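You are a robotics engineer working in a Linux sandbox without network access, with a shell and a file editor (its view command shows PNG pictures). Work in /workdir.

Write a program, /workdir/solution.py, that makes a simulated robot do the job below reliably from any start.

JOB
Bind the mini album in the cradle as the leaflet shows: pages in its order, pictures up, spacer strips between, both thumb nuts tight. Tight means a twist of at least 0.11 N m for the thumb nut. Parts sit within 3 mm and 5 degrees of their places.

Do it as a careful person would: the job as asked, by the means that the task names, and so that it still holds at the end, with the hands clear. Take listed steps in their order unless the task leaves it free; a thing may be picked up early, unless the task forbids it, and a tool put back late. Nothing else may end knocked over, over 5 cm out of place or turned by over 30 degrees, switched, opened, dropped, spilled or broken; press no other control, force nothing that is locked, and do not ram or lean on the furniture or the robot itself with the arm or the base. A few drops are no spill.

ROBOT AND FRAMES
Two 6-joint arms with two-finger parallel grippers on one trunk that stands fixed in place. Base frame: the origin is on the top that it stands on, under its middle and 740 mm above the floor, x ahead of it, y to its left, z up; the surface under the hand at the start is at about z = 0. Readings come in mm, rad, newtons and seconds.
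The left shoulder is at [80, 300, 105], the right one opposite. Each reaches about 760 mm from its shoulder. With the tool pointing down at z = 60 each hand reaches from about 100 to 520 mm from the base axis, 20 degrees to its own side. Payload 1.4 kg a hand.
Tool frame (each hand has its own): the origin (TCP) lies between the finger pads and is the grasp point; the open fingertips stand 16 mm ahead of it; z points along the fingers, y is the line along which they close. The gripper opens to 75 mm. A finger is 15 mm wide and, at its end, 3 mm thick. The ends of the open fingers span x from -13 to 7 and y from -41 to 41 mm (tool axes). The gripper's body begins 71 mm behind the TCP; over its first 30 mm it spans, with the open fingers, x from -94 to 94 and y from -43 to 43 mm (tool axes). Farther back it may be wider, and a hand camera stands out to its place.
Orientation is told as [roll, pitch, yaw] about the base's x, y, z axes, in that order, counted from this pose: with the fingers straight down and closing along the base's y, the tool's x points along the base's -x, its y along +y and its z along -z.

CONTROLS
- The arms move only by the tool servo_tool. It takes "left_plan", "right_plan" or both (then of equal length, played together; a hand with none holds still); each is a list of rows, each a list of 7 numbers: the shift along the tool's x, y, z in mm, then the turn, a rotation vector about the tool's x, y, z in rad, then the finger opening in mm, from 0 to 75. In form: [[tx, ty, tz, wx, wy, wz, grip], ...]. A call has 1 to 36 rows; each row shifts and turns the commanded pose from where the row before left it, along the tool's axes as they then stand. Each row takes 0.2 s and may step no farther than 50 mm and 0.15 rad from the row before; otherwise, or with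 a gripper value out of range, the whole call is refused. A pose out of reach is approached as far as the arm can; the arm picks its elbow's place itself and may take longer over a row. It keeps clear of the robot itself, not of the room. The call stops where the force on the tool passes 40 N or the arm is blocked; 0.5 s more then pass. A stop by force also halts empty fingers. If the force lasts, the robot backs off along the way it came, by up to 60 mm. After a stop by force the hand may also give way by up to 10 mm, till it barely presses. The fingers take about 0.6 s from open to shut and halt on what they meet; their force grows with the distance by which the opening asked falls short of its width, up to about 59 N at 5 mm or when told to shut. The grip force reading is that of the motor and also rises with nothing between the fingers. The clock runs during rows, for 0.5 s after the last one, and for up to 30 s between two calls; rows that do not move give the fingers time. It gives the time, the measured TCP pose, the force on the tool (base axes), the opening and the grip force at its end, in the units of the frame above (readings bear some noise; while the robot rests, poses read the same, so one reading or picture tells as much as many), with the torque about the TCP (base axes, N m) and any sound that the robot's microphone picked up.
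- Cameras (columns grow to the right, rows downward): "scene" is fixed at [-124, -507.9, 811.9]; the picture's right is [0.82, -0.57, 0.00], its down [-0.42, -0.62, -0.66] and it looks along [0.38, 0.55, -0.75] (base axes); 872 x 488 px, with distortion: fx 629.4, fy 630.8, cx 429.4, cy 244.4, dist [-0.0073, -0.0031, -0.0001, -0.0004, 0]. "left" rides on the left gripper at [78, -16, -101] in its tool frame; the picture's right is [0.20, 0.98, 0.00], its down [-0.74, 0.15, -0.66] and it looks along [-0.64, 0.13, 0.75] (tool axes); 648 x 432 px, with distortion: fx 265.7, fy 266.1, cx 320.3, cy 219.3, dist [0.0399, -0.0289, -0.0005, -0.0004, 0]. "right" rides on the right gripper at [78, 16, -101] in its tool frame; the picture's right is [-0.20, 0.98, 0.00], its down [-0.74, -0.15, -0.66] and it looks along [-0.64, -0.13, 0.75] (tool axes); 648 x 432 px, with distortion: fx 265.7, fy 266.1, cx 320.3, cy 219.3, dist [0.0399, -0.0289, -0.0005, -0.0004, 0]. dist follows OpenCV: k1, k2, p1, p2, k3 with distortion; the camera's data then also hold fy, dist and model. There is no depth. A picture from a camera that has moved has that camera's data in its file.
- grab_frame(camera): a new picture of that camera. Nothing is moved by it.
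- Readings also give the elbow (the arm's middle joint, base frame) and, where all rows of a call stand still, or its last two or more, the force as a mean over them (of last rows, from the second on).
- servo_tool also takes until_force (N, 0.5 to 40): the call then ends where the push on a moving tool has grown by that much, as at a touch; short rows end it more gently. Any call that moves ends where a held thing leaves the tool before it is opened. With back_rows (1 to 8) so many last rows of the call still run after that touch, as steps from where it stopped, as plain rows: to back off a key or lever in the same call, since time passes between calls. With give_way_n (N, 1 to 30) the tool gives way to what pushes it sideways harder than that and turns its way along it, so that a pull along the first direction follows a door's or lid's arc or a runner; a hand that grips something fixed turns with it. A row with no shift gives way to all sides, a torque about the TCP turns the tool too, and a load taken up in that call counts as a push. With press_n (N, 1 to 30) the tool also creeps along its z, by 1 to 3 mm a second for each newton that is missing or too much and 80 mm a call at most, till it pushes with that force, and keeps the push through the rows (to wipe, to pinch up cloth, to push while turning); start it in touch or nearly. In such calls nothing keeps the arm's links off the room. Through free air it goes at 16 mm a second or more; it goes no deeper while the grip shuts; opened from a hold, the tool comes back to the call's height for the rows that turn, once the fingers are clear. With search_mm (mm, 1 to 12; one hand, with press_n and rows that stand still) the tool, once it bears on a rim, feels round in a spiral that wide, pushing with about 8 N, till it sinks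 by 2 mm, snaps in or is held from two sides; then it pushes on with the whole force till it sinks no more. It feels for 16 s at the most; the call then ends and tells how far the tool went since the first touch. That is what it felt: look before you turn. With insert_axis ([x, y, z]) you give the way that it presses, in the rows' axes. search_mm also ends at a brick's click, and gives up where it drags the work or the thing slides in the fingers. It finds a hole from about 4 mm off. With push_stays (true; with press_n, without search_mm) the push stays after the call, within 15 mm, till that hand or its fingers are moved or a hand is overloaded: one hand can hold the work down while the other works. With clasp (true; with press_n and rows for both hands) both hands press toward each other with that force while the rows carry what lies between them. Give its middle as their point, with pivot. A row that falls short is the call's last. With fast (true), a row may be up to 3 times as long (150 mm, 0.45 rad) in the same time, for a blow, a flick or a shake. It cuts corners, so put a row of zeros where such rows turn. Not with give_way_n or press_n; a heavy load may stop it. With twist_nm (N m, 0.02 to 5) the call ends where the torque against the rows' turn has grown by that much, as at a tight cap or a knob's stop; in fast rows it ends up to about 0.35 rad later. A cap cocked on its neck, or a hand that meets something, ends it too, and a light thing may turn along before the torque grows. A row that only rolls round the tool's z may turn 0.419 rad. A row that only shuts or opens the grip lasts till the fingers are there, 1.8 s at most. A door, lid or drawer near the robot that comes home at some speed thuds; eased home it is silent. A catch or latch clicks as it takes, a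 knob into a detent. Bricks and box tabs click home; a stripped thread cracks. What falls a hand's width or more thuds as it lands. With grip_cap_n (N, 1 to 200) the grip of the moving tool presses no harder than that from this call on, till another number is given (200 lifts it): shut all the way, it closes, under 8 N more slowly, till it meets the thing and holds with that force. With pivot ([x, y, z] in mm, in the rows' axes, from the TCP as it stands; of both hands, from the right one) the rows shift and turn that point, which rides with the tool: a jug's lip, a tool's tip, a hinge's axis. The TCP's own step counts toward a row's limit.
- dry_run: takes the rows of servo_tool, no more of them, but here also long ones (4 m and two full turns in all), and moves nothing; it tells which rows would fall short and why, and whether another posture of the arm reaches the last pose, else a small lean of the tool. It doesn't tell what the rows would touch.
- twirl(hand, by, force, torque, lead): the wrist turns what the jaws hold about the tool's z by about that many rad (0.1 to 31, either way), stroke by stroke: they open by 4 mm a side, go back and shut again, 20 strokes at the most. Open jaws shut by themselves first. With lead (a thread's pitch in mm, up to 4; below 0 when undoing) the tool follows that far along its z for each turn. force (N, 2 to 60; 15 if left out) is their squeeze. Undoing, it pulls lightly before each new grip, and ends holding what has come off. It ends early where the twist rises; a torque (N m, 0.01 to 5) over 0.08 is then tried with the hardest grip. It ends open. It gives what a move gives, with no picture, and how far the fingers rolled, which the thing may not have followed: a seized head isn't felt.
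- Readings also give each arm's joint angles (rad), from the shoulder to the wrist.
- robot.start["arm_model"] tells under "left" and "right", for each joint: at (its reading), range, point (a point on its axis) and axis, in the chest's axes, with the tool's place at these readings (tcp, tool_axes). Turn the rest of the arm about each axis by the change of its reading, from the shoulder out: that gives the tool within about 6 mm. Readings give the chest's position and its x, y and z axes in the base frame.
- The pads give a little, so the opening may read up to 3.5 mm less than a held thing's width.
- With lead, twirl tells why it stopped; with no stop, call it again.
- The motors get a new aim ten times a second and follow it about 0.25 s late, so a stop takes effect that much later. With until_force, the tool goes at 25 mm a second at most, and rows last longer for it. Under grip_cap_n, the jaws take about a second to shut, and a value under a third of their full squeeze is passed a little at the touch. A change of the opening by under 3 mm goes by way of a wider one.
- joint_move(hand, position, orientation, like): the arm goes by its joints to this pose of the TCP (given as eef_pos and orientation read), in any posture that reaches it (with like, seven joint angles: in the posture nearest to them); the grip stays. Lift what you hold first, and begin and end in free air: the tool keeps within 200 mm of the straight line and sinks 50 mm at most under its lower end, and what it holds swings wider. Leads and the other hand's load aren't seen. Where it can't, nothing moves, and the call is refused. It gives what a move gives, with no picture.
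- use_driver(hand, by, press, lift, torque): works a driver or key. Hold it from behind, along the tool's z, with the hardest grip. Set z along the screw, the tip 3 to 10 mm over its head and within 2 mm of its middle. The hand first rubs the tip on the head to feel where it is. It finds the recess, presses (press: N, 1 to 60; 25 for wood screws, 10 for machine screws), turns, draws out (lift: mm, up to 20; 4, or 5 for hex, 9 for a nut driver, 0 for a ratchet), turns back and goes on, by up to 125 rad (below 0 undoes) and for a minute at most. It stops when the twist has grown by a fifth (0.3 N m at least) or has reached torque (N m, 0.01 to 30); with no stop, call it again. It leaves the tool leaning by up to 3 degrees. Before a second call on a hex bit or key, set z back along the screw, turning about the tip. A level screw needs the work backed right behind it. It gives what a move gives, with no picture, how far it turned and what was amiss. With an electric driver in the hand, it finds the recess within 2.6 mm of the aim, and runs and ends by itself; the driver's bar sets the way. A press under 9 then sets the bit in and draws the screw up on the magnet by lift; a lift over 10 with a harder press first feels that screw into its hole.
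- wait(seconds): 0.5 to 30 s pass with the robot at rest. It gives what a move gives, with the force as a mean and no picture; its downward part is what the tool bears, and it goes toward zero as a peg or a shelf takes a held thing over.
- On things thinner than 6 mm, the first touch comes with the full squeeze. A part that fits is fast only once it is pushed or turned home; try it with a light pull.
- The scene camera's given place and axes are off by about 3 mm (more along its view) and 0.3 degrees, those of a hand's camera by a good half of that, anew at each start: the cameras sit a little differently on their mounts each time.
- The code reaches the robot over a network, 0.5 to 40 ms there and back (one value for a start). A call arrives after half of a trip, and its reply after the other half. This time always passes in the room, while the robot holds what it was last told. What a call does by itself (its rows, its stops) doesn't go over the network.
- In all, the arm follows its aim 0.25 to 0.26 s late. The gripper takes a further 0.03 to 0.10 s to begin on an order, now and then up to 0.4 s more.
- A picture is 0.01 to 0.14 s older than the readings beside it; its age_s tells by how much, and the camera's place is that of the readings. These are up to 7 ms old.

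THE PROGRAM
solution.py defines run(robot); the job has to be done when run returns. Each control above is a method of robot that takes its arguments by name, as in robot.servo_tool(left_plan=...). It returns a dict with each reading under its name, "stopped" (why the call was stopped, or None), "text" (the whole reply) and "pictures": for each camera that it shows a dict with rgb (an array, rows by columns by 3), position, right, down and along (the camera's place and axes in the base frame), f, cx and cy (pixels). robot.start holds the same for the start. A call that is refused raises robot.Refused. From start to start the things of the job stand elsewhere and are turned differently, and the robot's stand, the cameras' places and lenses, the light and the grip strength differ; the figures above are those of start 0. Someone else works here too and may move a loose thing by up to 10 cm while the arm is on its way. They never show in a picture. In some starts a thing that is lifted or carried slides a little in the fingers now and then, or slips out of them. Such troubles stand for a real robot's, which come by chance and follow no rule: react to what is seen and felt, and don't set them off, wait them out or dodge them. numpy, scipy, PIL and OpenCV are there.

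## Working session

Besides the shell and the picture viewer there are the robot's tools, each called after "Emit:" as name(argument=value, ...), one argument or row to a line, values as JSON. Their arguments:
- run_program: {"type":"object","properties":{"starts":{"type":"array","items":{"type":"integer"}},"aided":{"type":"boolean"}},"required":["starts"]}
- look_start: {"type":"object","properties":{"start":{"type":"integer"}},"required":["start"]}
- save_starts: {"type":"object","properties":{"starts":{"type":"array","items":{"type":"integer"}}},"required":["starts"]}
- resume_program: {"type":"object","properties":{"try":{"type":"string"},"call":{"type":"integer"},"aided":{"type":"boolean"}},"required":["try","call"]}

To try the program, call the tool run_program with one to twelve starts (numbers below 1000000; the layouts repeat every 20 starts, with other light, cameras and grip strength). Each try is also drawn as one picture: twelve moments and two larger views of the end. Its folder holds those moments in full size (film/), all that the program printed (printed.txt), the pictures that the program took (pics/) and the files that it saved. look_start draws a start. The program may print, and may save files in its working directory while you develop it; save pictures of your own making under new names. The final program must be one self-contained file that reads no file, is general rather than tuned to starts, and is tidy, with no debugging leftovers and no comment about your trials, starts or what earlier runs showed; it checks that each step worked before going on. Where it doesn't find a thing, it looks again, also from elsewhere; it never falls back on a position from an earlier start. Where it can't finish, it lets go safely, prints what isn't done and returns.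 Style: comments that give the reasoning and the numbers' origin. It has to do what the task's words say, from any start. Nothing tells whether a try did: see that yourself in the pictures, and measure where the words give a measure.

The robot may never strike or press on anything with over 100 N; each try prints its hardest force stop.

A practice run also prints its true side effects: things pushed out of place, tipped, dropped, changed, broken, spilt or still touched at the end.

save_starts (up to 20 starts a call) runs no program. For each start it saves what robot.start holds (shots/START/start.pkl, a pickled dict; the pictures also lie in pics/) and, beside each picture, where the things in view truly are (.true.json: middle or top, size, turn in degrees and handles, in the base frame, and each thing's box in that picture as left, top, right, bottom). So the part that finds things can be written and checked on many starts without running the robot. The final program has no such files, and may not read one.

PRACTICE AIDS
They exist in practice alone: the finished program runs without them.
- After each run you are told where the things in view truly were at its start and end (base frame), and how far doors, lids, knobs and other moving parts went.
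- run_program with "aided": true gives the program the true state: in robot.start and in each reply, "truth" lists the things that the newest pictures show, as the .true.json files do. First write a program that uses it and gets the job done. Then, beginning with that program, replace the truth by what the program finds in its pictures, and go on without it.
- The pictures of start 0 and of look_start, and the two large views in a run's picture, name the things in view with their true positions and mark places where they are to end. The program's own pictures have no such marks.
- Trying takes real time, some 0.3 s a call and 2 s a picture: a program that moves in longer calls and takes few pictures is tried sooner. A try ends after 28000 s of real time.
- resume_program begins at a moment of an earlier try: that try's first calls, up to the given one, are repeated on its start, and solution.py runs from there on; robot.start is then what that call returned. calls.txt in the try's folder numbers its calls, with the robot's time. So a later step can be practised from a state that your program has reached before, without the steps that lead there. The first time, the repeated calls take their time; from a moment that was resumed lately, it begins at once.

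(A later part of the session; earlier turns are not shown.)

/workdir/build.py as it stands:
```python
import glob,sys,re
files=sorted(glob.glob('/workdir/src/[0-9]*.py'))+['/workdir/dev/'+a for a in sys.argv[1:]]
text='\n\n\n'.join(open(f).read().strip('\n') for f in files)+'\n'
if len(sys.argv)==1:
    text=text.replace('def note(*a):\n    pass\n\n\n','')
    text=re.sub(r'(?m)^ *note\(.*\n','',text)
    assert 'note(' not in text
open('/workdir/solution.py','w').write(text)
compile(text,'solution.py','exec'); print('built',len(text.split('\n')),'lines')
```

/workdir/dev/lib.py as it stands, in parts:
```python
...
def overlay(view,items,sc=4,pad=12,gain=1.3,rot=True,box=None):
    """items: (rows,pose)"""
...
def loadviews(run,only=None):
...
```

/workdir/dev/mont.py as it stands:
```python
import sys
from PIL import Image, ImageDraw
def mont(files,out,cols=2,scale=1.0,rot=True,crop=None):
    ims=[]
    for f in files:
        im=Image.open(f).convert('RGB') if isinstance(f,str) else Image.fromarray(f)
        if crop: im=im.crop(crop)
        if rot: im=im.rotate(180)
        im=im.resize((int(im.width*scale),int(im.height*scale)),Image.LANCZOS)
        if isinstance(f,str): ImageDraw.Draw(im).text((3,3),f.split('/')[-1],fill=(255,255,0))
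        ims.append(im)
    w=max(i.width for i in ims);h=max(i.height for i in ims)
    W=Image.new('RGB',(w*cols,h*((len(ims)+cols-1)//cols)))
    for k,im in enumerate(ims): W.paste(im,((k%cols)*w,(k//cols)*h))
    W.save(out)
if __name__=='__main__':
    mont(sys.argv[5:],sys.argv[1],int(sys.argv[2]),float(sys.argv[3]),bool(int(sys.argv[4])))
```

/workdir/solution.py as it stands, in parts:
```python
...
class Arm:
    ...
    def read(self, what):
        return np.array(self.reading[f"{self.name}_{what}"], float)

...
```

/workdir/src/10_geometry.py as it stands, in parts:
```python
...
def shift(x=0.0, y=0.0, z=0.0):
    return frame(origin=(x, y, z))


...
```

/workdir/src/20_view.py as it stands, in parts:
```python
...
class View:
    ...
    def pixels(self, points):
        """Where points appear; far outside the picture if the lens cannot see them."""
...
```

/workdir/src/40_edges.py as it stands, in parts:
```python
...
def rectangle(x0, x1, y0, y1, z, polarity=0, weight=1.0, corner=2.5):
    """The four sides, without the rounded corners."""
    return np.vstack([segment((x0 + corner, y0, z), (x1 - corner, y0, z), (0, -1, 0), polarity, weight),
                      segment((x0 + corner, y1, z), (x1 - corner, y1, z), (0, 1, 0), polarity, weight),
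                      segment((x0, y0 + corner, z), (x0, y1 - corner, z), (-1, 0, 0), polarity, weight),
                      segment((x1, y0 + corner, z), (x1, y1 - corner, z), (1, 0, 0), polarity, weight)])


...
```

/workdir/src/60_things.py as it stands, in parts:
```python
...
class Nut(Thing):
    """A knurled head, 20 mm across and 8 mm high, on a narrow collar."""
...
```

```bash
cd /workdir; grep -n "^#2[1-5][0-9]" runs/065_start195/notes.txt | cut -c1-240; cat dev/hooks.py
```

```text
429:#210 c520 614s lying thumb nut True 0.91 66 [-0.05 -0.03 0.01 0. 0. -0. ]
430:#210 c520 614s grasp error [ 0.63 0.7 -7.69] [-1.1 -0.2 1.8]
431:#211 c522 615s lying thumb nut True 0.76 59 [ 0.06 -0.08 0. 0. 0. -0. ]
432:#211 c522 615s grasp error [ 0.04 -0.1 -0.01] [-1.9 0.1 0.7]
433:#211 c523 617s shut 18.80 25.3
434:#212 c525 618s lying thumb nut True 0.79 28 [ 0.03 -0.21 0.01 -0. 0. -0. ]
435:#213 c527 620s held thumb nut True 0.89 28 [-0. -0.03 0.06 -0. 0. 0. ] 18.80 [-0.6 -0.1 -3.8]
436:#214 c529 625s held thumb nut True 0.75 28 [ 0. -0.02 0. -0. -0. -0. ] 18.80 [ 1.7 -0.9 1.6]
437:#214 c533 631s STAGED [325.61 72.4 ] 12
438:#214 c533 631s STATE 533 thumb nut
439:#214 c534 631s PLAN thumb nut left 0.01 [-1. 0. 0.] [433.02 134.8 8. ] -86.88 12.00
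440:#215 c536 635s lying thumb nut True 0.58 66 [-4.31 -0.42 -0. 0. -0. -0. ]
441:#216 c538 638s lying thumb nut True 0.48 66 [ 0.8 -4.65 -0. 0. -0. -0. ]
442:#216 c538 638s TROUBLE the thumb nut is no longer where it was
443:#222 c555 662s cradle 0.86 337 [-0.53 -0.56 -0.13 0.06 0.03 0.13]
444:#222 c555 662s search thumb nut 0.95 0.96 [ 0.04 -0.02 -0.18 -0. 0. 0. ]
445:#222 c555 662s found [('thumb nut', [326.0, 72.0, 8.0])]
446:#222 c556 662s PLAN thumb nut left 0.01 [-1. 0. 0.] [325.66 72.43 7.91] 22.48 12.00
447:#223 c558 668s lying thumb nut True 0.98 66 [ 0.12 -0.11 0.01 -0. -0. -0. ]
448:#224 c560 670s lying thumb nut True 0.74 66 [-0.31 -0.07 0.01 -0. -0. 0. ]
449:#224 c560 670s grasp error [-0.5 -0.11 -4.12] [ 3.6 -2.8 -0.2]
450:#225 c562 671s lying thumb nut True 0.75 61 [ 0.44 -0.1 0. 0. 0. 0. ]
451:#225 c562 671s grasp error [-0.75 -0.6 -1.38] [-0.7 -1.1 1. ]
452:#226 c564 672s lying thumb nut True 0.68 60 [0.01 0.05 0. 0. 0. 0. ]
453:#226 c564 672s grasp error [-0.79 -0.55 -1.28] [-1.4 0.8 1. ]
454:#226 c565 673s shut 18.50 25.3
455:#227 c567 674s lying thumb nut True 0.46 28 [ 4.27 3.58 0.01 -0. -0. -0. ]
456:#227 c567 674s TROUBLE the thumb nut is no longer where it was
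457:#233 c587 703s cradle 0.87 346 [-0.05 -0.04 -0.1 0.01 -0.01 -0.09]
458:#233 c587 703s search thumb nut 0.89 0.91 [ 0.05 -0.01 -0.3 -0. 0. -0. ]
459:#233 c587 703s found [('thumb nut', [324.0, 71.0, 8.0])]
460:#233 c588 703s PLAN thumb nut left 0.01 [-1. 0. 0.] [324.26 71.38 7.86] -9.32 12.00
461:#234 c590 708s lying thumb nut True 0.98 66 [ 1.96 -2.7 0. 0. 0. -0. ]
462:#235 c592 710s lying thumb nut True 0.52 66 [-1.7 0.08 -0. 0. 0. 0. ]
463:#235 c592 710s grasp error [-2.59 -1.14 -5.13] [-0.4 0.2 1.3]
464:#236 c594 711s lying thumb nut True 0.49 53 [-0.54 -0.42 -0. -0. -0. -0. ]
465:#236 c594 711s TROUBLE the thumb nut is no longer where it was
466:#242 c611 735s cradle 0.86 349 [ 0.08 0.02 -0.09 0.02 0.05 0.07]
467:#242 c611 735s search thumb nut 0.99 0.99 [ 0.17 0.05 -0.33 -0. 0. 0. ]
468:#242 c611 735s found [('thumb nut', [381.0, -5.0, 8.0])]
469:#242 c612 735s PLAN thumb nut left 0.02 [-1. 0. 0.] [381.29 -5.23 7.91] -106.53 12.00
470:#243 c614 738s lying thumb nut True 0.98 66 [0.04 0.3 0. 0. 0. 0. ]
471:#244 c616 740s lying thumb nut True 0.92 66 [ 0.17 -0.07 0.01 -0. -0. -0. ]
472:#244 c616 740s grasp error [-0.38 -3.47 -0.72] [ 5. -5.9 0.5]
473:#245 c618 742s lying thumb nut True 0.86 57 [ 0.27 0.05 0. -0. 0. 0. ]
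474:#245 c618 742s grasp error [-0.2 -1.05 0.7 ] [ 5.5 -5. 0.3]
475:#245 c619 743s shut 18.60 27.1
476:#246 c621 744s lying thumb nut True 0.86 28 [-0.77 -0.6 0. -0. -0. -0. ]
477:#247 c623 746s held thumb nut True 0.86 28 [ 0. 0.02 0.03 0. -0. -0. ] 18.60 [-2.5 2.8 -1.9]
478:#248 c625 750s held thumb nut True 0.86 28 [ 0. 0.1 0. 0. -0. 0. ] 18.60 [ 4.6 -4.2 2.4]
479:#248 c625 750s album True 0.82 150 0.84 68 [ 0.42 0.97 -0. -0.01 0. -0.3 ] [0.34 0.81]
480:#249 c627 752s held thumb nut True 0.75 28 [-0. 0.04 0.12 0. -0. -0. ] 18.60 [-0.2 0.2 1.4]
481:#249 c627 752s guide 0.76 [57.68] False
482:#250 c629 754s held thumb nut True 0.82 28 [ 0. 0.02 0.01 0. -0. -0. ] 18.60 [0.1 0.2 1.8]
483:#250 c629 754s guide 0.51 [49.86] False
484:#251 c631 755s held thumb nut True 0.86 28 [ 0. 0.04 -0.06 0. -0. -0. ] 18.60 [0.5 1.8 2.2]
485:#251 c631 755s guide 0.52 [43.33] False
486:#251 c631 755s lower 0.52 [43.33] False
487:#252 c633 756s lower 0.68 [41.53] True
488:#253 c639 769s nut True 1 0.89 66 [-35.78 18.64 41.55] [-33.63 20.13 79.19]
489:#253 c639 769s true ([273.0, 40.0, 79.0], 94.0, 0, [73.0, 85.0])
490:#254 c641 774s nut True 2 0.89 133 [-36.03 19.09 40.62] [-35.24 17.69 80.58]
491:#254 c641 774s true ([273.0, 40.0, 79.0], 94.0, 0, [73.0, 85.0])
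492:#255 c643 775s nut True 2 0.92 133 [-35.96 19.08 40.63] [-36.44 18.6 61.43]
493:#255 c643 775s true ([273.0, 40.0, 79.0], 94.0, 0, [73.0, 85.0])
494:#256 c645 776s nut True 2 0.92 133 [-35.95 19.07 40.66] [-36.06 18.81 61.25]
495:#256 c645 776s true ([273.0, 40.0, 79.0], 94.0, 0, [73.0, 85.0])
496:#257 c647 777s nut True 2 0.89 133 [-35.78 19.04 40.75] [-35.6 18.21 58. ]
497:#257 c647 777s true ([273.0, 40.0, 79.0], 94.0, 0, [73.0, 85.0])
498:#257 c650 786s turned [0.04 0.07 0.08] [ 3.1 -4.9 1.8] -2.69
499:#258 c652 787s nut True 1 0.95 66 [-36.01 19.34 40.83] [-35.11 19.81 58.59]
500:#258 c652 787s true ([273.0, 39.0, 79.0], -112.0, 0, [73.0, 85.0])
501:#259 c654 790s nut True 2 0.95 132 [-35.6 19.62 40.21] [-36.03 19.23 59.49]
502:#259 c654 790s true ([273.0, 39.0, 79.0], -112.0, 0, [73.0, 85.0])
503:#259 c656 797s turned [0.08 0.03 0.04] [ 3.1 -5.1 1.7] -2.69
import pickle, time, sys, traceback, io, os
np.set_printoptions(precision=2, suppress=True, linewidth=200)
LOG = []
class Counting:
    def __init__(self, robot, n=0):
        self.robot, self.n, self.start, self.Refused, self.truth = robot, n, robot.start, robot.Refused, None
        self.clock = 0
    def __getattr__(self, name):
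        f = getattr(self.robot, name)
        def call(**k):
            self.n += 1
            r = f(**k)
            if 'truth' in r: self.truth = r['truth']
            if 'clock' in r: self.clock = r['clock']
            if r.get('stopped'): note('STOP', name, r['stopped'])
            m = [l for l in r.get('text', '').split('\n') if 'sound' in l.lower() or 'heard' in l.lower()]
            if m or name == 'twirl': note('TEXT', name, m if name != 'twirl' else r['text'][:400])
            return r
        return call
ROBOT = None
_look = Arm.look
def _logged_look(self, *a, **k):
    view = _look(self, *a, **k)
    f = sys._getframe(1)
    view.index = len(LOG)
    LOG.append(dict(h=self.name, rgb=cv2.imencode('.png', view.rgb.astype(np.uint8))[1], lens=(view.focal, view.centre, view.dist), pose=view.pose, told=view.told,
                    free=np.packbits(view.free), sure=view.sure, mat_colour=view.mat_colour, mount=self.mount, opening=self.opening, tool=self.pose, mat=self.mat,
                    where=f.f_code.co_name + '<' + f.f_back.f_code.co_name, clock=self.reading['clock'], truth=ROBOT.truth, call=ROBOT.n,
                    in_hand=self.in_hand, load=self.load and self.load.name, joints=self.joints))
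    return view
Arm.look = _logged_look
def save_log():
    for k in range(0, len(LOG), 70): pickle.dump(LOG[k:k + 70], open('views%02d.pkl' % (k // 70), 'wb'))
NOTES = open('notes.txt', 'w')
def note(*a):
    def f(x):
        if isinstance(x, np.ndarray) and x.shape == (6,) and a[0] not in ('guide',): x = x * [1, 1, 1, 57.3, 57.3, 57.3]
        return '%.2f' % x if isinstance(x, float) else ' '.join(str(x).split())
    print('#%d c%d %.0fs' % (len(LOG) - 1, ROBOT.n, ROBOT.clock), *map(f, a), file=NOTES, flush=True)
class _P(pickle.Pickler):
    def persistent_id(self, obj):
        if isinstance(obj, type) and globals().get(obj.__name__) is obj and obj.__module__ == __name__: return obj.__name__
        if isinstance(obj, Counting): return '@robot'
class _U(pickle.Unpickler):
    def persistent_load(self, pid):
        return ROBOT if pid == '@robot' else None if pid == '@none' else globals()[pid]
def save_state(job, tag=''):
    readings = [a.reading for a in job.arms]
    for a in job.arms: a.reading = {k: v for k, v in a.reading.items() if k != 'pictures'}; a.finger_views = a.finger_views if len(a.finger_views) < 5 else [None] * 5
    _P(open('state_%d.pkl' % ROBOT.n, 'wb')).dump(job)
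    note('STATE', ROBOT.n, tag)
def load_state(run, call):
    return _U(open(f'/workdir/runs/{run}/state_{call}.pkl', 'rb')).load()
def true_of(thing):
    t = ROBOT.truth or []
    t = t['things'] if isinstance(t, dict) else t
    key = thing.name if 'cover' in thing.name else thing.name.split()[-1]
    t = [x for x in t if x['name'].endswith(key)]
    if not t or thing.pose is None: return None
    x = min(t, key=lambda x: np.linalg.norm(np.array(x['centre']) - thing.pose[:3, 3] - (0, 0, thing.height / 2)))
    return x['centre'], x['yaw'], x['tilt'], x['foot_top_z']
_persist = Job.persist
def _logged_persist(self, step, part):
    save_state(self, part.name)
    _persist(self, step, part)
    note('TRUE', true_of(part), part.pose[:3, 3])
Job.persist = _logged_persist
_see_nut = Job.see_nut
def _logged_nut(self, arm, nut):
    _see_nut(self, arm, nut)
    if ROBOT.truth: note('true', true_of(nut))
Job.see_nut = _logged_nut
```

```bash
cd /workdir; export PYTHONPATH=$PYTHONPATH:/workdir/dev; cat > /tmp/a.py <<'E'
from lib import *
from PIL import Image
idx=[223,224,225,226,227,234,235,236]
V=loadviews('065_start195',idx)
ims=[]
for k in idx:
    v=V[k]
    t=v.truth; t=t['things'] if isinstance(t,dict) else t
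    print(k,v.where,v.tool[:3,3],[(x['centre'],x['tilt']) for x in t if 'nut' in x['name']])
    uv=v.pixels(np.array([[325.,72,12]]))[0].astype(int)
    im=overlay(v,[(Nut().edges,shift(325.5,72,8))],sc=4,box=(uv[0]-50,max(uv[1]-45,0),uv[0]+50,max(uv[1]-45,0)+90))
    ims.append(im)
h=min(i.shape[0] for i in ims); w=min(i.shape[1] for i in ims)
ims=[i[:h,:w] for i in ims]
Image.fromarray(np.vstack([np.hstack(ims[:4]),np.hstack(ims[4:])])).save('/tmp/a.png')
E
python /tmp/a.py
```

```text
223 see_lying<reach_for [326.92  72.08  67.63] [([204.0, 25.0, 73.0], 0), ([325.0, 73.0, 14.0], 0)]Traceback (most recent call last):
  File "/tmp/a.py", line 11, in <module>
    im=overlay(v,[(Nut().edges,shift(325.5,72,8))],sc=4,box=(uv[0]-50,max(uv[1]-45,0),uv[0]+50,max(uv[1]-45,0)+90))
  File "/workdir/dev/lib.py", line 14, in overlay
    uvs=[view.pixels(carry(T,r[:,:3])) for r,T in items]
                             ~^^^^^^
TypeError: 'method' object is not subscriptable
```

View /tmp/a.png

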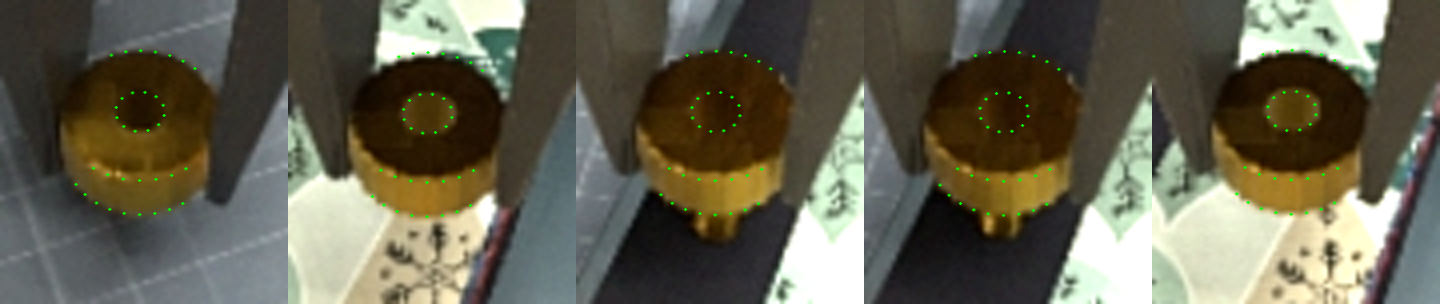

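```bash
cd /workdir; export PYTHONPATH=$PYTHONPATH:/workdir/dev; rm /tmp/a.png; cat > /tmp/a.py <<'E'
from lib import *
from PIL import Image
idx=[223,224,225,226,227,234,235,236]
V=loadviews('065_start195',idx)
ims=[]
for k in idx:
    v=V[k]
    t=v.truth; t=t['things'] if isinstance(t,dict) else t
    print(k,v.where,v.tool[:3,3],[(x['centre'],x['tilt']) for x in t if 'nut' in x['name']])
    uv=v.pixels(np.array([[325.,72,12]]))[0].astype(int)
    y0=int(np.clip(uv[1]-45,0,432-90))
    im=overlay(v,[(rectangle(-1,1,-1,1,0,corner=0),shift(325.5,72,20))],sc=4,box=(uv[0]-50,y0,uv[0]+50,y0+90))
    ims.append(im)
h=min(i.shape[0] for i in ims); w=min(i.shape[1] for i in ims)
ims=[i[:h,:w] for i in ims]
Image.fromarray(np.vstack([np.hstack(ims[:4]),np.hstack(ims[4:])])).save('/tmp/a.png')
E
python /tmp/a.py; cat src/60_things.py | sed -n '1,400p'
```

```text
223 see_lying<reach_for [326.92  72.08  67.63] [([204.0, 25.0, 73.0], 0), ([325.0, 73.0, 14.0], 0)]
224 see_lying<reach_for [325.97  72.36  30.05] [([204.0, 25.0, 73.0], 0), ([325.0, 73.0, 14.0], 0)]
225 see_lying<reach_for [326.66  72.75  27.31] [([204.0, 25.0, 73.0], 0), ([325.0, 73.0, 14.0], 0)]
226 see_lying<reach_for [326.71  72.75  27.22] [([204.0, 25.0, 73.0], 0), ([325.0, 73.0, 14.0], 0)]
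227 see_lying<take [326.41  72.84  25.81] [([204.0, 25.0, 73.0], 0), ([325.0, 73.0, 14.0], 0)]
234 see_lying<reach_for [323.91  72.54  65.37] [([204.0, 25.0, 73.0], 0), ([336.0, 56.0, 14.0], 0)]
235 see_lying<reach_for [327.1   69.9   30.99] [([204.0, 25.0, 73.0], 0), ([381.0, -5.0, 14.0], 0)]
236 see_lying<reach_for [325.08  70.43  24.  ] [([204.0, 25.0, 73.0], 0), ([381.0, -5.0, 14.0], 0)]
# ---------------------------------------------------------------------------
# The things of the job. Sizes are measured in pictures located by the grid.
# ---------------------------------------------------------------------------
# A thing's frame lies in the middle of its underside: x along its length, y toward its holes, z up.

RAIL_TOP = 20.0      # the drying rests stand 12 mm high on the mat
POST_X, POST_Y = 35.0, 19.0
POST_TOP = 44.0      # above the post cover's underside
THREAD_TOP = 41.5    # a nut comes down this far before it has to be turned

# Colours as log(red / green), log(blue / green) and log brightness, each relative to the mat's,
# which takes out the light and the camera's cast; then the spread of the hue and of the brightness.
COLOURS = {"red": (1.17, -0.24, -0.3, 0.25, 0.8), "yellow": (0.27, -1.25, 0.05, 0.25, 0.8),
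           "green": (-0.59, -0.44, -0.55, 0.2, 0.8), "blue": (-0.5, 0.33, -0.1, 0.2, 0.8),
           "brown": (0.35, -0.49, 0.1, 0.08, 0.8), "wood": (0.22, -0.34, 0.25, 0.07, 0.8),
           "dark": (0.1, 0.02, -1.0, 0.08, 0.45), "pale": (0.02, -0.15, 0.5, 0.16, 0.35),
           "teal": (-0.17, -0.01, -0.35, 0.08, 0.6), "brass": (0.32, -1.1, -0.2, 0.28, 1.0)}


def likeness(colours, white, name):
    """From 0 to 1: how much like the named colour these are, where a grey thing has the colour white."""
    red, blue, bright, hue_spread, bright_spread = COLOURS[name]
    logs = np.log((colours.clip(0) + 5) / (white + 5))
    hue = np.hypot(logs[..., 0] - logs[..., 1] - red, logs[..., 2] - logs[..., 1] - blue) / hue_spread
    return np.exp(-0.5 * (hue ** 4 + ((logs.mean(-1) - bright) / bright_spread) ** 4))


def post_edges(x, above, eye):
    """A post's outline above some height; its last 7 mm taper to a tip of 2 mm radius."""
    rows = [circle(x, POST_Y, POST_TOP, 2.0, count=12),
            cone_sides((x, POST_Y), (POST_TOP - 7, 2.95), (POST_TOP - 1, 2.15), eye)]
    if above < POST_TOP - 10:
        rows.append(cone_sides((x, POST_Y), (above + 1, 2.95), (POST_TOP - 7, 2.95), eye))
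    return np.vstack(rows)


class Thing:
    name = "thing"
    period = 2 * np.pi                 # the turn after which it looks the same
    supports = (RAIL_TOP, MAT_TOP)     # heights at which it may lie
    holes = ((-POST_X, POST_Y, 0), (POST_X, POST_Y, 0))
    rim = POST_TOP                     # the height in the album at which it may catch on its way down
    least_count = 50                   # so many samples of its edges must be in view
    least_share = 0.62                 # with the right pose over 75 % of them meet an edge, by chance about half
    least_held_share = 0.62            # the same between the fingers
    least_sought_share = 0.62          # the same where it is sought anew
    good_share = 0.75                  # below this, there may be a better fit nearby
    slip = (1.5, 0.4, 3, 0.015, 0.08, 0.01)  # leeway in the fingers: it may slide and pivot between them
    tumble = (8, 8, 12, 0.35, 0.2, 0.15)     # leeway from where its colours lie, after a fall
    half, thick, height = (0.0, 0.0), 0.0, 0.0
    faces = ()                         # seen from above: colour, x from, x to, y from, y to
    bulges = ()                        # boxes (low corner, high corner) that may hide its own edges

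    def __init__(self):
        self.pose = None
        self.misses = 0  # attempts at it that went wrong
        self.seat = shift(y=POST_Y - self.holes[0][1])  # its place in the album's frame, but for the height

    @property
    def face_height(self):
        return self.thick

    @property
    def leads(self):
        """The points of its underside that must get past the rim."""
        return self.holes

    @property
    def width(self):
        return 2 * self.half[1]

    def outline(self, eye):
        raise NotImplementedError

    def edges(self, eye):
        rows = self.outline(eye)
        return rows[~hidden(rows[:, :3], eye, [(np.eye(4), *box) for box in self.bulges])]

    def board(self):
        return rectangle(-self.half[0], self.half[0], -self.half[1], self.half[1], self.thick)

    def hole_rims(self):
        return np.vstack([circle(x, y, self.thick, 3.45, count=16) for x, y, _ in self.holes])

    def pattern(self, x, y):
        """For each of its colours, weights of these points: positive where it belongs, negative up to 6 mm round it."""
        near = (np.abs(x) < self.half[0] + 6) & (np.abs(y) < self.half[1] + 6)
        wanted = {face[0]: np.zeros(x.shape, bool) for face in self.faces if face[0]}
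        for colour, x0, x1, y0, y1 in self.faces:
            for name in wanted:
                wanted[name][(x > x0) & (x < x1) & (y > y0) & (y < y1)] = name == colour
        return {name: np.float32((inside / inside.sum() - (near & ~inside) / (near & ~inside).sum()) / len(wanted))
                for name, inside in wanted.items()}

    def is_shown_by(self, result):
        return result.share > self.least_share and result.count >= self.least_count

    def is_found_by(self, result):
        return self.is_shown_by(result) and result.share > self.least_sought_share

    def covers(self, pose):
        return self.pose is not None and np.all(np.abs((inverse(self.pose) @ pose)[:2, 3]) < self.half)

    def boxes(self, pose):
        """What it hides of other things, with a margin for the blur of its own edges."""
        half = np.array(self.half) + 0.8
        return [(pose, (*-half, 0), (*half, self.thick)), *((pose, *box) for box in self.bulges)]


class Page(Thing):
    half, thick, height = (55.0, 29.0), 2.4, 6.0
    bulges = (((-46.8, -24.8, 2.4), (46.8, 3.8, 5.9)),)  # the picture stands proud of the page

    def __init__(self, colour):
        super().__init__()
        self.name = f"{colour} page"
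        self.faces = ((colour, -55, 55, -29, 29), (None, -47, 47, -25, 4))

    def outline(self, eye):
        return np.vstack([self.board(), self.hole_rims(), rectangle(-47, 47, -25, 4, self.height, -1)])


class Strip(Thing):
    name, period = "spacer strip", np.pi
    holes = ((-POST_X, 0, 0), (POST_X, 0, 0))
    half, thick, height = (55.0, 10.0), 4.0, 4.0
    faces = (("brown", -55, 55, -10, 10),)
    least_count = 35

    def outline(self, eye):
        """Of a side seen at a grazing angle, the upper and the lower edge lie too close to be told apart."""
        board = self.board()
        slants = slant(board, eye)
        return np.vstack([board[(slants < 0) | (slants > 0.4)], self.hole_rims()])


class PostCover(Thing):
    name = "post cover"
    half, thick, height = (57.0, 30.0), 3.0, POST_TOP
    rim, leads = 6.0, ((-57, 0, 0), (57, 0, 0))  # its ends go between the cradle's walls
    # From close up, reflections on the posts spoil up to a third of its samples.
    least_share, least_held_share, least_sought_share = 0.55, 0.55, 0.7
    faces = (("dark", -57, 57, -30, 30), ("pale", -47, 47, -25, 4))
    bulges = (((-46.8, -24.8, 3.0), (46.8, 3.8, 6.5)),)

    def outline(self, eye):
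        return np.vstack([self.board(), rectangle(-47, 47, -25, 4, 6.6, -1),
                          *(post_edges(x, self.thick, eye) for x in (-POST_X, POST_X))])


class PatternedCover(Thing):
    name = "patterned cover"
    half, thick, height = (57.0, 30.0), 3.0, 3.0
    faces = (("dark", -57, 57, 8, 30), ("pale", -57, 57, -30, 8))

    def outline(self, eye):
        """Its sides are as dark as its spine, so along the spine's near sides it is the lower edge that shows."""
        board = self.board()
        board[facing(board, eye) & (board[:, 1] > 8), 2] = 0.4
        return np.vstack([board, self.hole_rims(), segment((-55, 8.1, 3), (55, 8.1, 3), (0, 1, 0), -1)])


class Nut(Thing):
    """A knurled head, 20 mm across and 8 mm high, on a narrow collar."""

    name, period, supports = "thumb nut", 0.0, (MAT_TOP,)
    holes = ((0, 0, 0),)
    half, thick, height = (10.0, 10.0), 12.0, 12.0
    # Its thread takes hold at the first touch of the post's tip. Lifted from there it would lift the
    # album, so that it counts as being on with a wide margin.
    rim = POST_TOP + 3
    # It mirrors the dark gripper, so that much of its outline fades against the dark spine.
    least_count, least_share, least_held_share = 20, 0.5, 0.25
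    least_sought_share = 0.78  # in plain view it reaches 85 % standing, and up to 70 % lying on its side
    slip = (0.02, 0.3, 3, 0.002, 0.002, 0.002)  # it is too small to show its distance, and slides only downward
    tumble = (5, 5, 12, 0.002, 0.002, 0.002)
    faces = (("brass", -9, 9, -9, 9),)
    views = ()  # the newest pictures of it on its post, since it was last turned

    def outline(self, eye):
        """Its silhouette and hole. The near top edge is left out: its bevel glints now light, now dark."""
        top, foot = circle(0, 0, 11.7, 9.9, count=48), circle(0, 0, 3.7, 9.75, count=48)
        return np.vstack([top[~facing(top, eye)], foot[facing(foot, eye)], circle(0, 0, 12, 3.05, count=8),
                          cone_sides((0, 0), (4, 9.85), (11.5, 9.85), eye)])


class Cradle(Thing):
    name, period, supports = "cradle", np.pi, (MAT_TOP,)
    half, thick, height = (75.1, 50.2), 10.0, 30.0
    face_height = 22.0
    good_share = 1.0  # shifted by a wall's thickness, up to 85 % of its samples still meet an edge
    ledge = 24.0  # the post cover rests this high, between two wooden blocks with walls round it
    faces = (("teal", -75, 75, -50, 50), ("wood", -66, -40, -38, 38), ("wood", 40, 66, -38, 38))
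    bulges = tuple((np.minimum(*corners) + 0.2, np.maximum(*corners) - 0.2)
                   for low, high in (((40, -38, 10), (65.5, 38, ledge)), ((57.7, -38, 10), (65.5, 38, 29)),
                                     ((40, 32, 10), (65.5, 38, 29)), ((40, -38, 10), (65.5, -32, 29)))
                   for corners in (np.array([low, high]), np.array([low, high]) * (-1, 1, 1)))

    def outline(self, eye):
        """The edges of base and walls; their bevels make the walls look half a millimetre lower.

        The base is rounded: its near edges show 1 mm farther in, and at a grazing angle they are vague.
        """
        base = rectangle(-self.half[0], self.half[0], -self.half[1], self.half[1], self.thick, weight=0.1)
        slants = slant(base, eye)
        base[slants > 0, :3] -= base[slants > 0, 6:9]
        rows = [base[(slants < -0.15) | (slants > 0.25)]]
        for end in (-1, 1):
            rows += [segment((65.6 * end, -36, 29.4), (65.6 * end, 36, 29.4), (end, 0, 0)),
                     segment((57.6 * end, -30, 29.4), (57.6 * end, 30, 29.4), (-end, 0, 0)),
                     segment((39.8 * end, -30, self.ledge), (39.8 * end, 30, self.ledge), (-end, 0, 0))]
            for side in (-1, 1):
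                rows += [segment((41 * end, 38 * side, 29.6), (65 * end, 38 * side, 29.6), (0, side, 0)),
                         segment((41 * end, 32 * side, 29.6), (57 * end, 32 * side, 29.6), (0, -side, 0))]
        return np.vstack(rows)


class Album:
    """The post cover with what is stacked on it so far, in the post cover's frame."""

    def __init__(self):
        self.pose = None
        self.parts = []
        self.nuts = []  # those that are tight

    @property
    def thick(self):
        return sum(part.thick for part in self.parts)

    @property
    def free_posts(self):
        return [x for x in (-POST_X, POST_X) if all(nut.seat[0, 3] != x for nut in self.nuts)]

    def place_of(self, part, height):
        return self.pose @ raised(part.seat, height)

    def spears(self, part):
        """Whether a post stands in one of the part's holes."""
        x, y, z = carry(inverse(self.pose) @ part.pose, part.holes).T
        return bool(self.parts) and np.any((np.hypot(np.abs(x) - POST_X, y - POST_Y) < 4) & (z < POST_TOP))

    def misfit(self, part, height):
        """How far the part's leads lie beside their places at the most, and how high each is above that height."""
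        place = self.place_of(part, height)
        if part.period == np.pi and part.pose[:3, 0] @ place[:3, 0] < 0:  # either way round will do
            place = place @ level(0, 0, 0, np.pi)
        errors = carry(part.pose, part.leads) - carry(place, part.leads)
        return np.linalg.norm(errors[:, :2], axis=1).max(), errors[:, 2]

    def marks(self, eye):
        """The outlines of the posts, or of the nuts on them."""
        rows = [post_edges(x, self.thick, eye) for x in self.free_posts]
        for nut in self.nuts:
            place = np.r_[nut.seat[:2, 3], self.thick]
            rows.append(nut.edges(eye - place) + np.r_[place, np.zeros(8)])
        return np.vstack(rows)


def colour_maps(names, views, plane, half_x, half_y, cell):
    """For each colour, a map of it on the plane from all views; steep looks count most."""
    sums, total = dict.fromkeys(names, 0.0), 1e-6
    for view in views:
        colours, seen, points = view.plan(plane, half_x, half_y, cell)
        weight = seen * (unit(view.eye - points) @ plane[:3, 2]).clip(0) ** 8
        total = total + weight
        for name in names:
            sums[name] = sums[name] + weight * likeness(colours, view.mat_colour, name)
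    return {name: (sums[name] / total).astype(np.float32) for name in names}, points


def colour_matches(thing, views, plane):
    """Scores and poses on the plane, best first, at which the colours lie as on the thing's face."""
    cell = 2.0
    steps = int(np.hypot(*thing.half) / cell + 6)
    x, y = np.mgrid[-steps:steps + 1, -steps:steps + 1] * cell
    maps, points = colour_maps(thing.pattern(x, y), views, plane, *(MAT_HALF + 40), cell)
    yaws = np.arange(0, max(thing.period, 0.01), np.radians(4))
    scores = np.zeros((len(yaws), *points.shape[:2]), np.float32)
    for score, yaw in zip(scores, yaws):
        pattern = thing.pattern(np.cos(yaw) * x + np.sin(yaw) * y, np.cos(yaw) * y - np.sin(yaw) * x)
        for name, weights in pattern.items():
            score += cv2.filter2D(maps[name], -1, weights, borderType=cv2.BORDER_CONSTANT)
    best = scores.max(0)
    peaks = np.argwhere((best == ndimage.maximum_filter(best, 13)) & (best > 0.25))
    return [(best[i, j], level(*points[i, j], yaw_of(plane) + yaws[scores[:, i, j].argmax()]))
            for i, j in sorted(peaks, key=lambda p: -best[p[0], p[1]])[:8]]


def colour_fit(thing, views, guess):
    """The pose of the thing's face, at any height and tilt, that suits the colours best (a cross-entropy search)."""
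    x, y = np.meshgrid(*(np.linspace(-half - 5.5, half + 5.5, int(half / 3) + 12) for half in thing.half))
    face, pattern = np.c_[x.ravel(), y.ravel(), np.zeros(x.size)], thing.pattern(x.ravel(), y.ravel())
    maps = [(view, np.float32(likeness(view.soft, view.mat_colour, name) * view.free), weights)
            for view in views for name, weights in pattern.items()]
    mean, spread, random = np.zeros(6), np.array(thing.tumble), np.random.default_rng(0)
    for _ in range(16):
        draws = mean + spread * random.standard_normal((160, 6))
        points = np.array([carry(guess @ frame(turn(draw[3:]), draw[:3]), face) for draw in draws])
        scores = sum(cv2.remap(likes, np.float32(view.pixels(points)), None, cv2.INTER_LINEAR) @ weights
                     for view, likes, weights in maps)
        best = draws[np.argsort(-scores)[:16]]
        mean, spread = best.mean(0), (spread + best.std(0)) / 2
    return guess @ frame(turn(mean[3:]), mean[:3])


# Leeways, along and about a thing's own axes.
LYING = (4, 4, 0.2, 0.003, 0.003, 0.06)         # it lies flat at a known height
ON_POSTS = (1, 1, 3, 0.05, 0.05, 0.02)          # it may have caught anywhere on the posts
ON_SEAT = (1.5, 1.5, 0.2, 0.03, 0.003, 0.02)    # it is down, but may sag by 2 degrees about its holes' line
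UNMOVED = (0.6, 0.3, 0.8, 0.005, 0.015, 0.005)  # it has kept its place in the fingers


def fit_around(thing, views, guess, leeway, boxes=(), enough=None):
    """Like fit(), but if too few samples meet an edge, try again from all round the guess.

    A fit finds its way from some 2 mm off, so only the directions with more leeway need new starts.
    """
    best = fit(thing.edges, views, guess, leeway, boxes)
    if best.share < (enough or thing.good_share):
        levers = (1, 1, 1, thing.half[1], thing.half[0], 0)
        for start in product(*((-1.25 * free, 0, 1.25 * free) if free * lever > 2 else (0,)
                               for free, lever in zip(leeway, levers))):
            if any(start):
                result = fit(thing.edges, views, guess @ frame(turn(start[3:]), start[:3]), leeway, boxes)
                if result.share > best.share + 0.02 and result.count >= thing.least_count:
                    best = result
    return best


def nearest_views(views, pose, count=3):
    return sorted(views, key=lambda view: np.linalg.norm(view.eye - pose[:3, 3]))[:count]


def fit_freely(thing, views, guess):
    """Like fit(), for a thing that may lie aslant at any height; that takes pictures from several sides."""
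    return fit(thing.edges, views, guess, np.array(thing.tumble) / 3, reaches=(8, 6, 4, 3, 2, 2))


def search(thing, views, mat, support, taken=(), margin=0.0):
    """The poses, best first, where colours and edges fit the thing lying at that height, clear of those taken.

    margin: by how much the fit must be better than just passable, as it is for a thing in plain view.
    """
    found = []
    for score, pose in colour_matches(thing, views, raised(mat, support + thing.face_height - MAT_TOP)):
        if not any(other.covers(pose) for other in taken):
            near = nearest_views(views, pose)
            result = fit_around(thing, near, raised(pose, -thing.face_height), LYING)
            if thing.is_found_by(result) and result.share > thing.least_share + margin:
                aslant = fit_freely(thing, near, result.pose)
                note('search', thing.name, result.share, aslant.share, difference(result.pose, aslant.pose))
                found.append((score + result.share, (aslant if aslant.share > result.share + 0.12 else result).pose))
    return [pose for _, pose in sorted(found, key=lambda pair: -pair[0])]


def search_fallen(thing, views, mat, others):
    """The best pose of a thing that may have fallen onto anything, apart from the others of its kind."""
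    def is_new(pose):
        return all(np.linalg.norm((pose - other.pose)[:2, 3]) > 6 for other in others if other.pose is not None)

    found = []
    for height in (15, 35, 60):  # about on the rests, on the cradle, on the album
        matches = [face for _, face in colour_matches(thing, views, raised(mat, height)) if is_new(face)]
        for face in matches[:3]:
            near = nearest_views(views, face, 5)
            result = fit_freely(thing, near, colour_fit(thing, near, face) @ shift(z=-thing.face_height))
            # Steeper than 50 degrees, the gripper's body would meet the table before the fingers met the thing.
            if thing.is_found_by(result) and is_new(result.pose) and tilt_of(result.pose) < 0.9:
                found.append(result)
    return max(found, key=lambda result: result.share).pose if found else None
```

View /tmp/a.png

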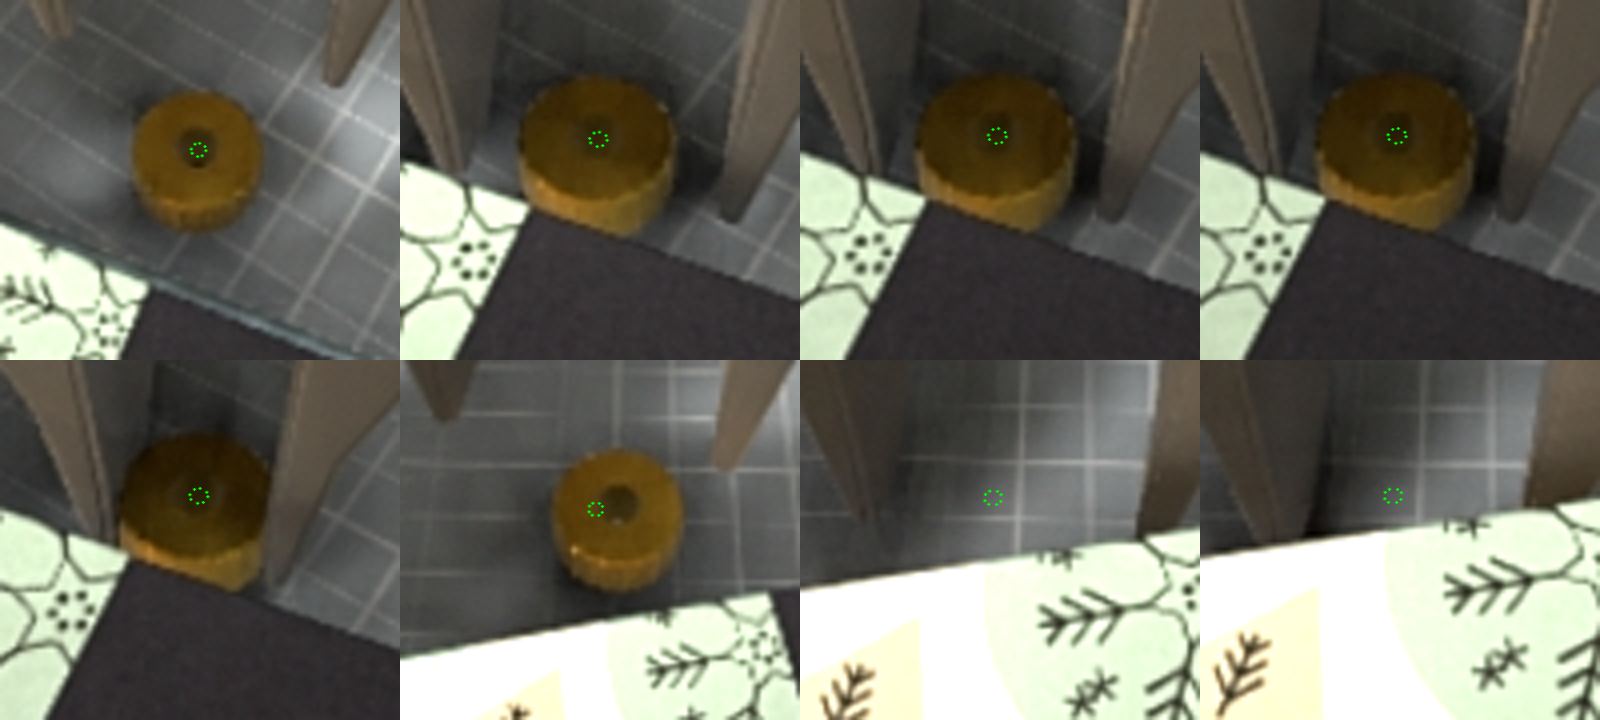

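```bash
cd /workdir; python build.py; md5sum solution.py; wc solution.py; awk 'length>120{print FILENAME": "FNR}' solution.py; grep -n "note(\|open(\|pickle\|truth\|start [0-9]\|trial\|run [0-9]" solution.py; python -m pyflakes solution.py 2>&1 | head; python -c "
import ast;ast.parse(open('solution.py').read());print('ok')"; diff solution.py dev/keep/final_061.py; cp solution.py dev/keep/final_066.py; rm -rf dev/keep/src_066; cp -r src dev/keep/src_066
```

```text
built 1898 lines
c3278c66e9abaa1098fa0bd06a612931  solution.py
 1897 12206 96333 solution.py
python3.13: No module named pyflakes
ok
1226,1227d1225
< # In the mat's frame: the sheet stands some 25 mm behind it and leans back by 25 degrees; x runs up it, y to the left.
< SHEET = frame(turn((0, np.radians(-65), 0)), (MAT_HALF[0] + 25, 0, -MAT_TOP))
1237a1236,1237
>     # The sheet stands some 25 mm behind the mat and leans back by 25 degrees; x runs up it, y to the left.
>     sheet = mat @ frame(turn((0, np.radians(-65), 0)), (MAT_HALF[0] + 25, 0, -MAT_TOP)) @ shift(170)
1242c1242
<         colours, seen, _ = view.plan(mat @ SHEET @ shift(170), 150, 300, 1.0)
---
>         colours, seen, _ = view.plan(sheet, 150, 300, 1.0)
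1485,1493d1484
<     def room_at(self, pose):
<         """By how many mm, up to 12, the gripper keeps off the leaflet and the album when it takes a nut there."""
<         tool = pose @ upright(0, 0, FINGERTIP, 0)
<         body = rectangle(-94, 94, -43, 43, -71, corner=0)[:, :3]
<         fingers = rectangle(-70, 8, -41, 41, -55, corner=0)[:, :3]  # their outline as high up as the album reaches
<         before_leaflet = carry(inverse(self.mat @ SHEET) @ tool, body)[:, 2]
<         beside_album = (np.abs(carry(inverse(self.album.pose) @ tool, fingers)[:, :2]) - PostCover.half).max(1)
<         return min(12, before_leaflet.min(), beside_album.min())
< 
1500,1503c1491,1492
<         poses = [level(*part.pose[:3, 3], arm.bearing(part.pose) + aside) for aside in (0, 1.1, -1.1, 0.55, -0.55)]
<         poses.sort(key=self.room_at, reverse=True)
<         # One miss may only mean that it was moved; after more, something else may be in a finger's way.
<         pose = poses[max(part.misses - 1, 0) % len(poses)]
---
>         aside = (0, 1.1, -1.1)[part.misses % 3]  # something beside the nut may have been in a finger's way
>         pose = level(*part.pose[:3, 3], arm.bearing(part.pose) + aside)
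```

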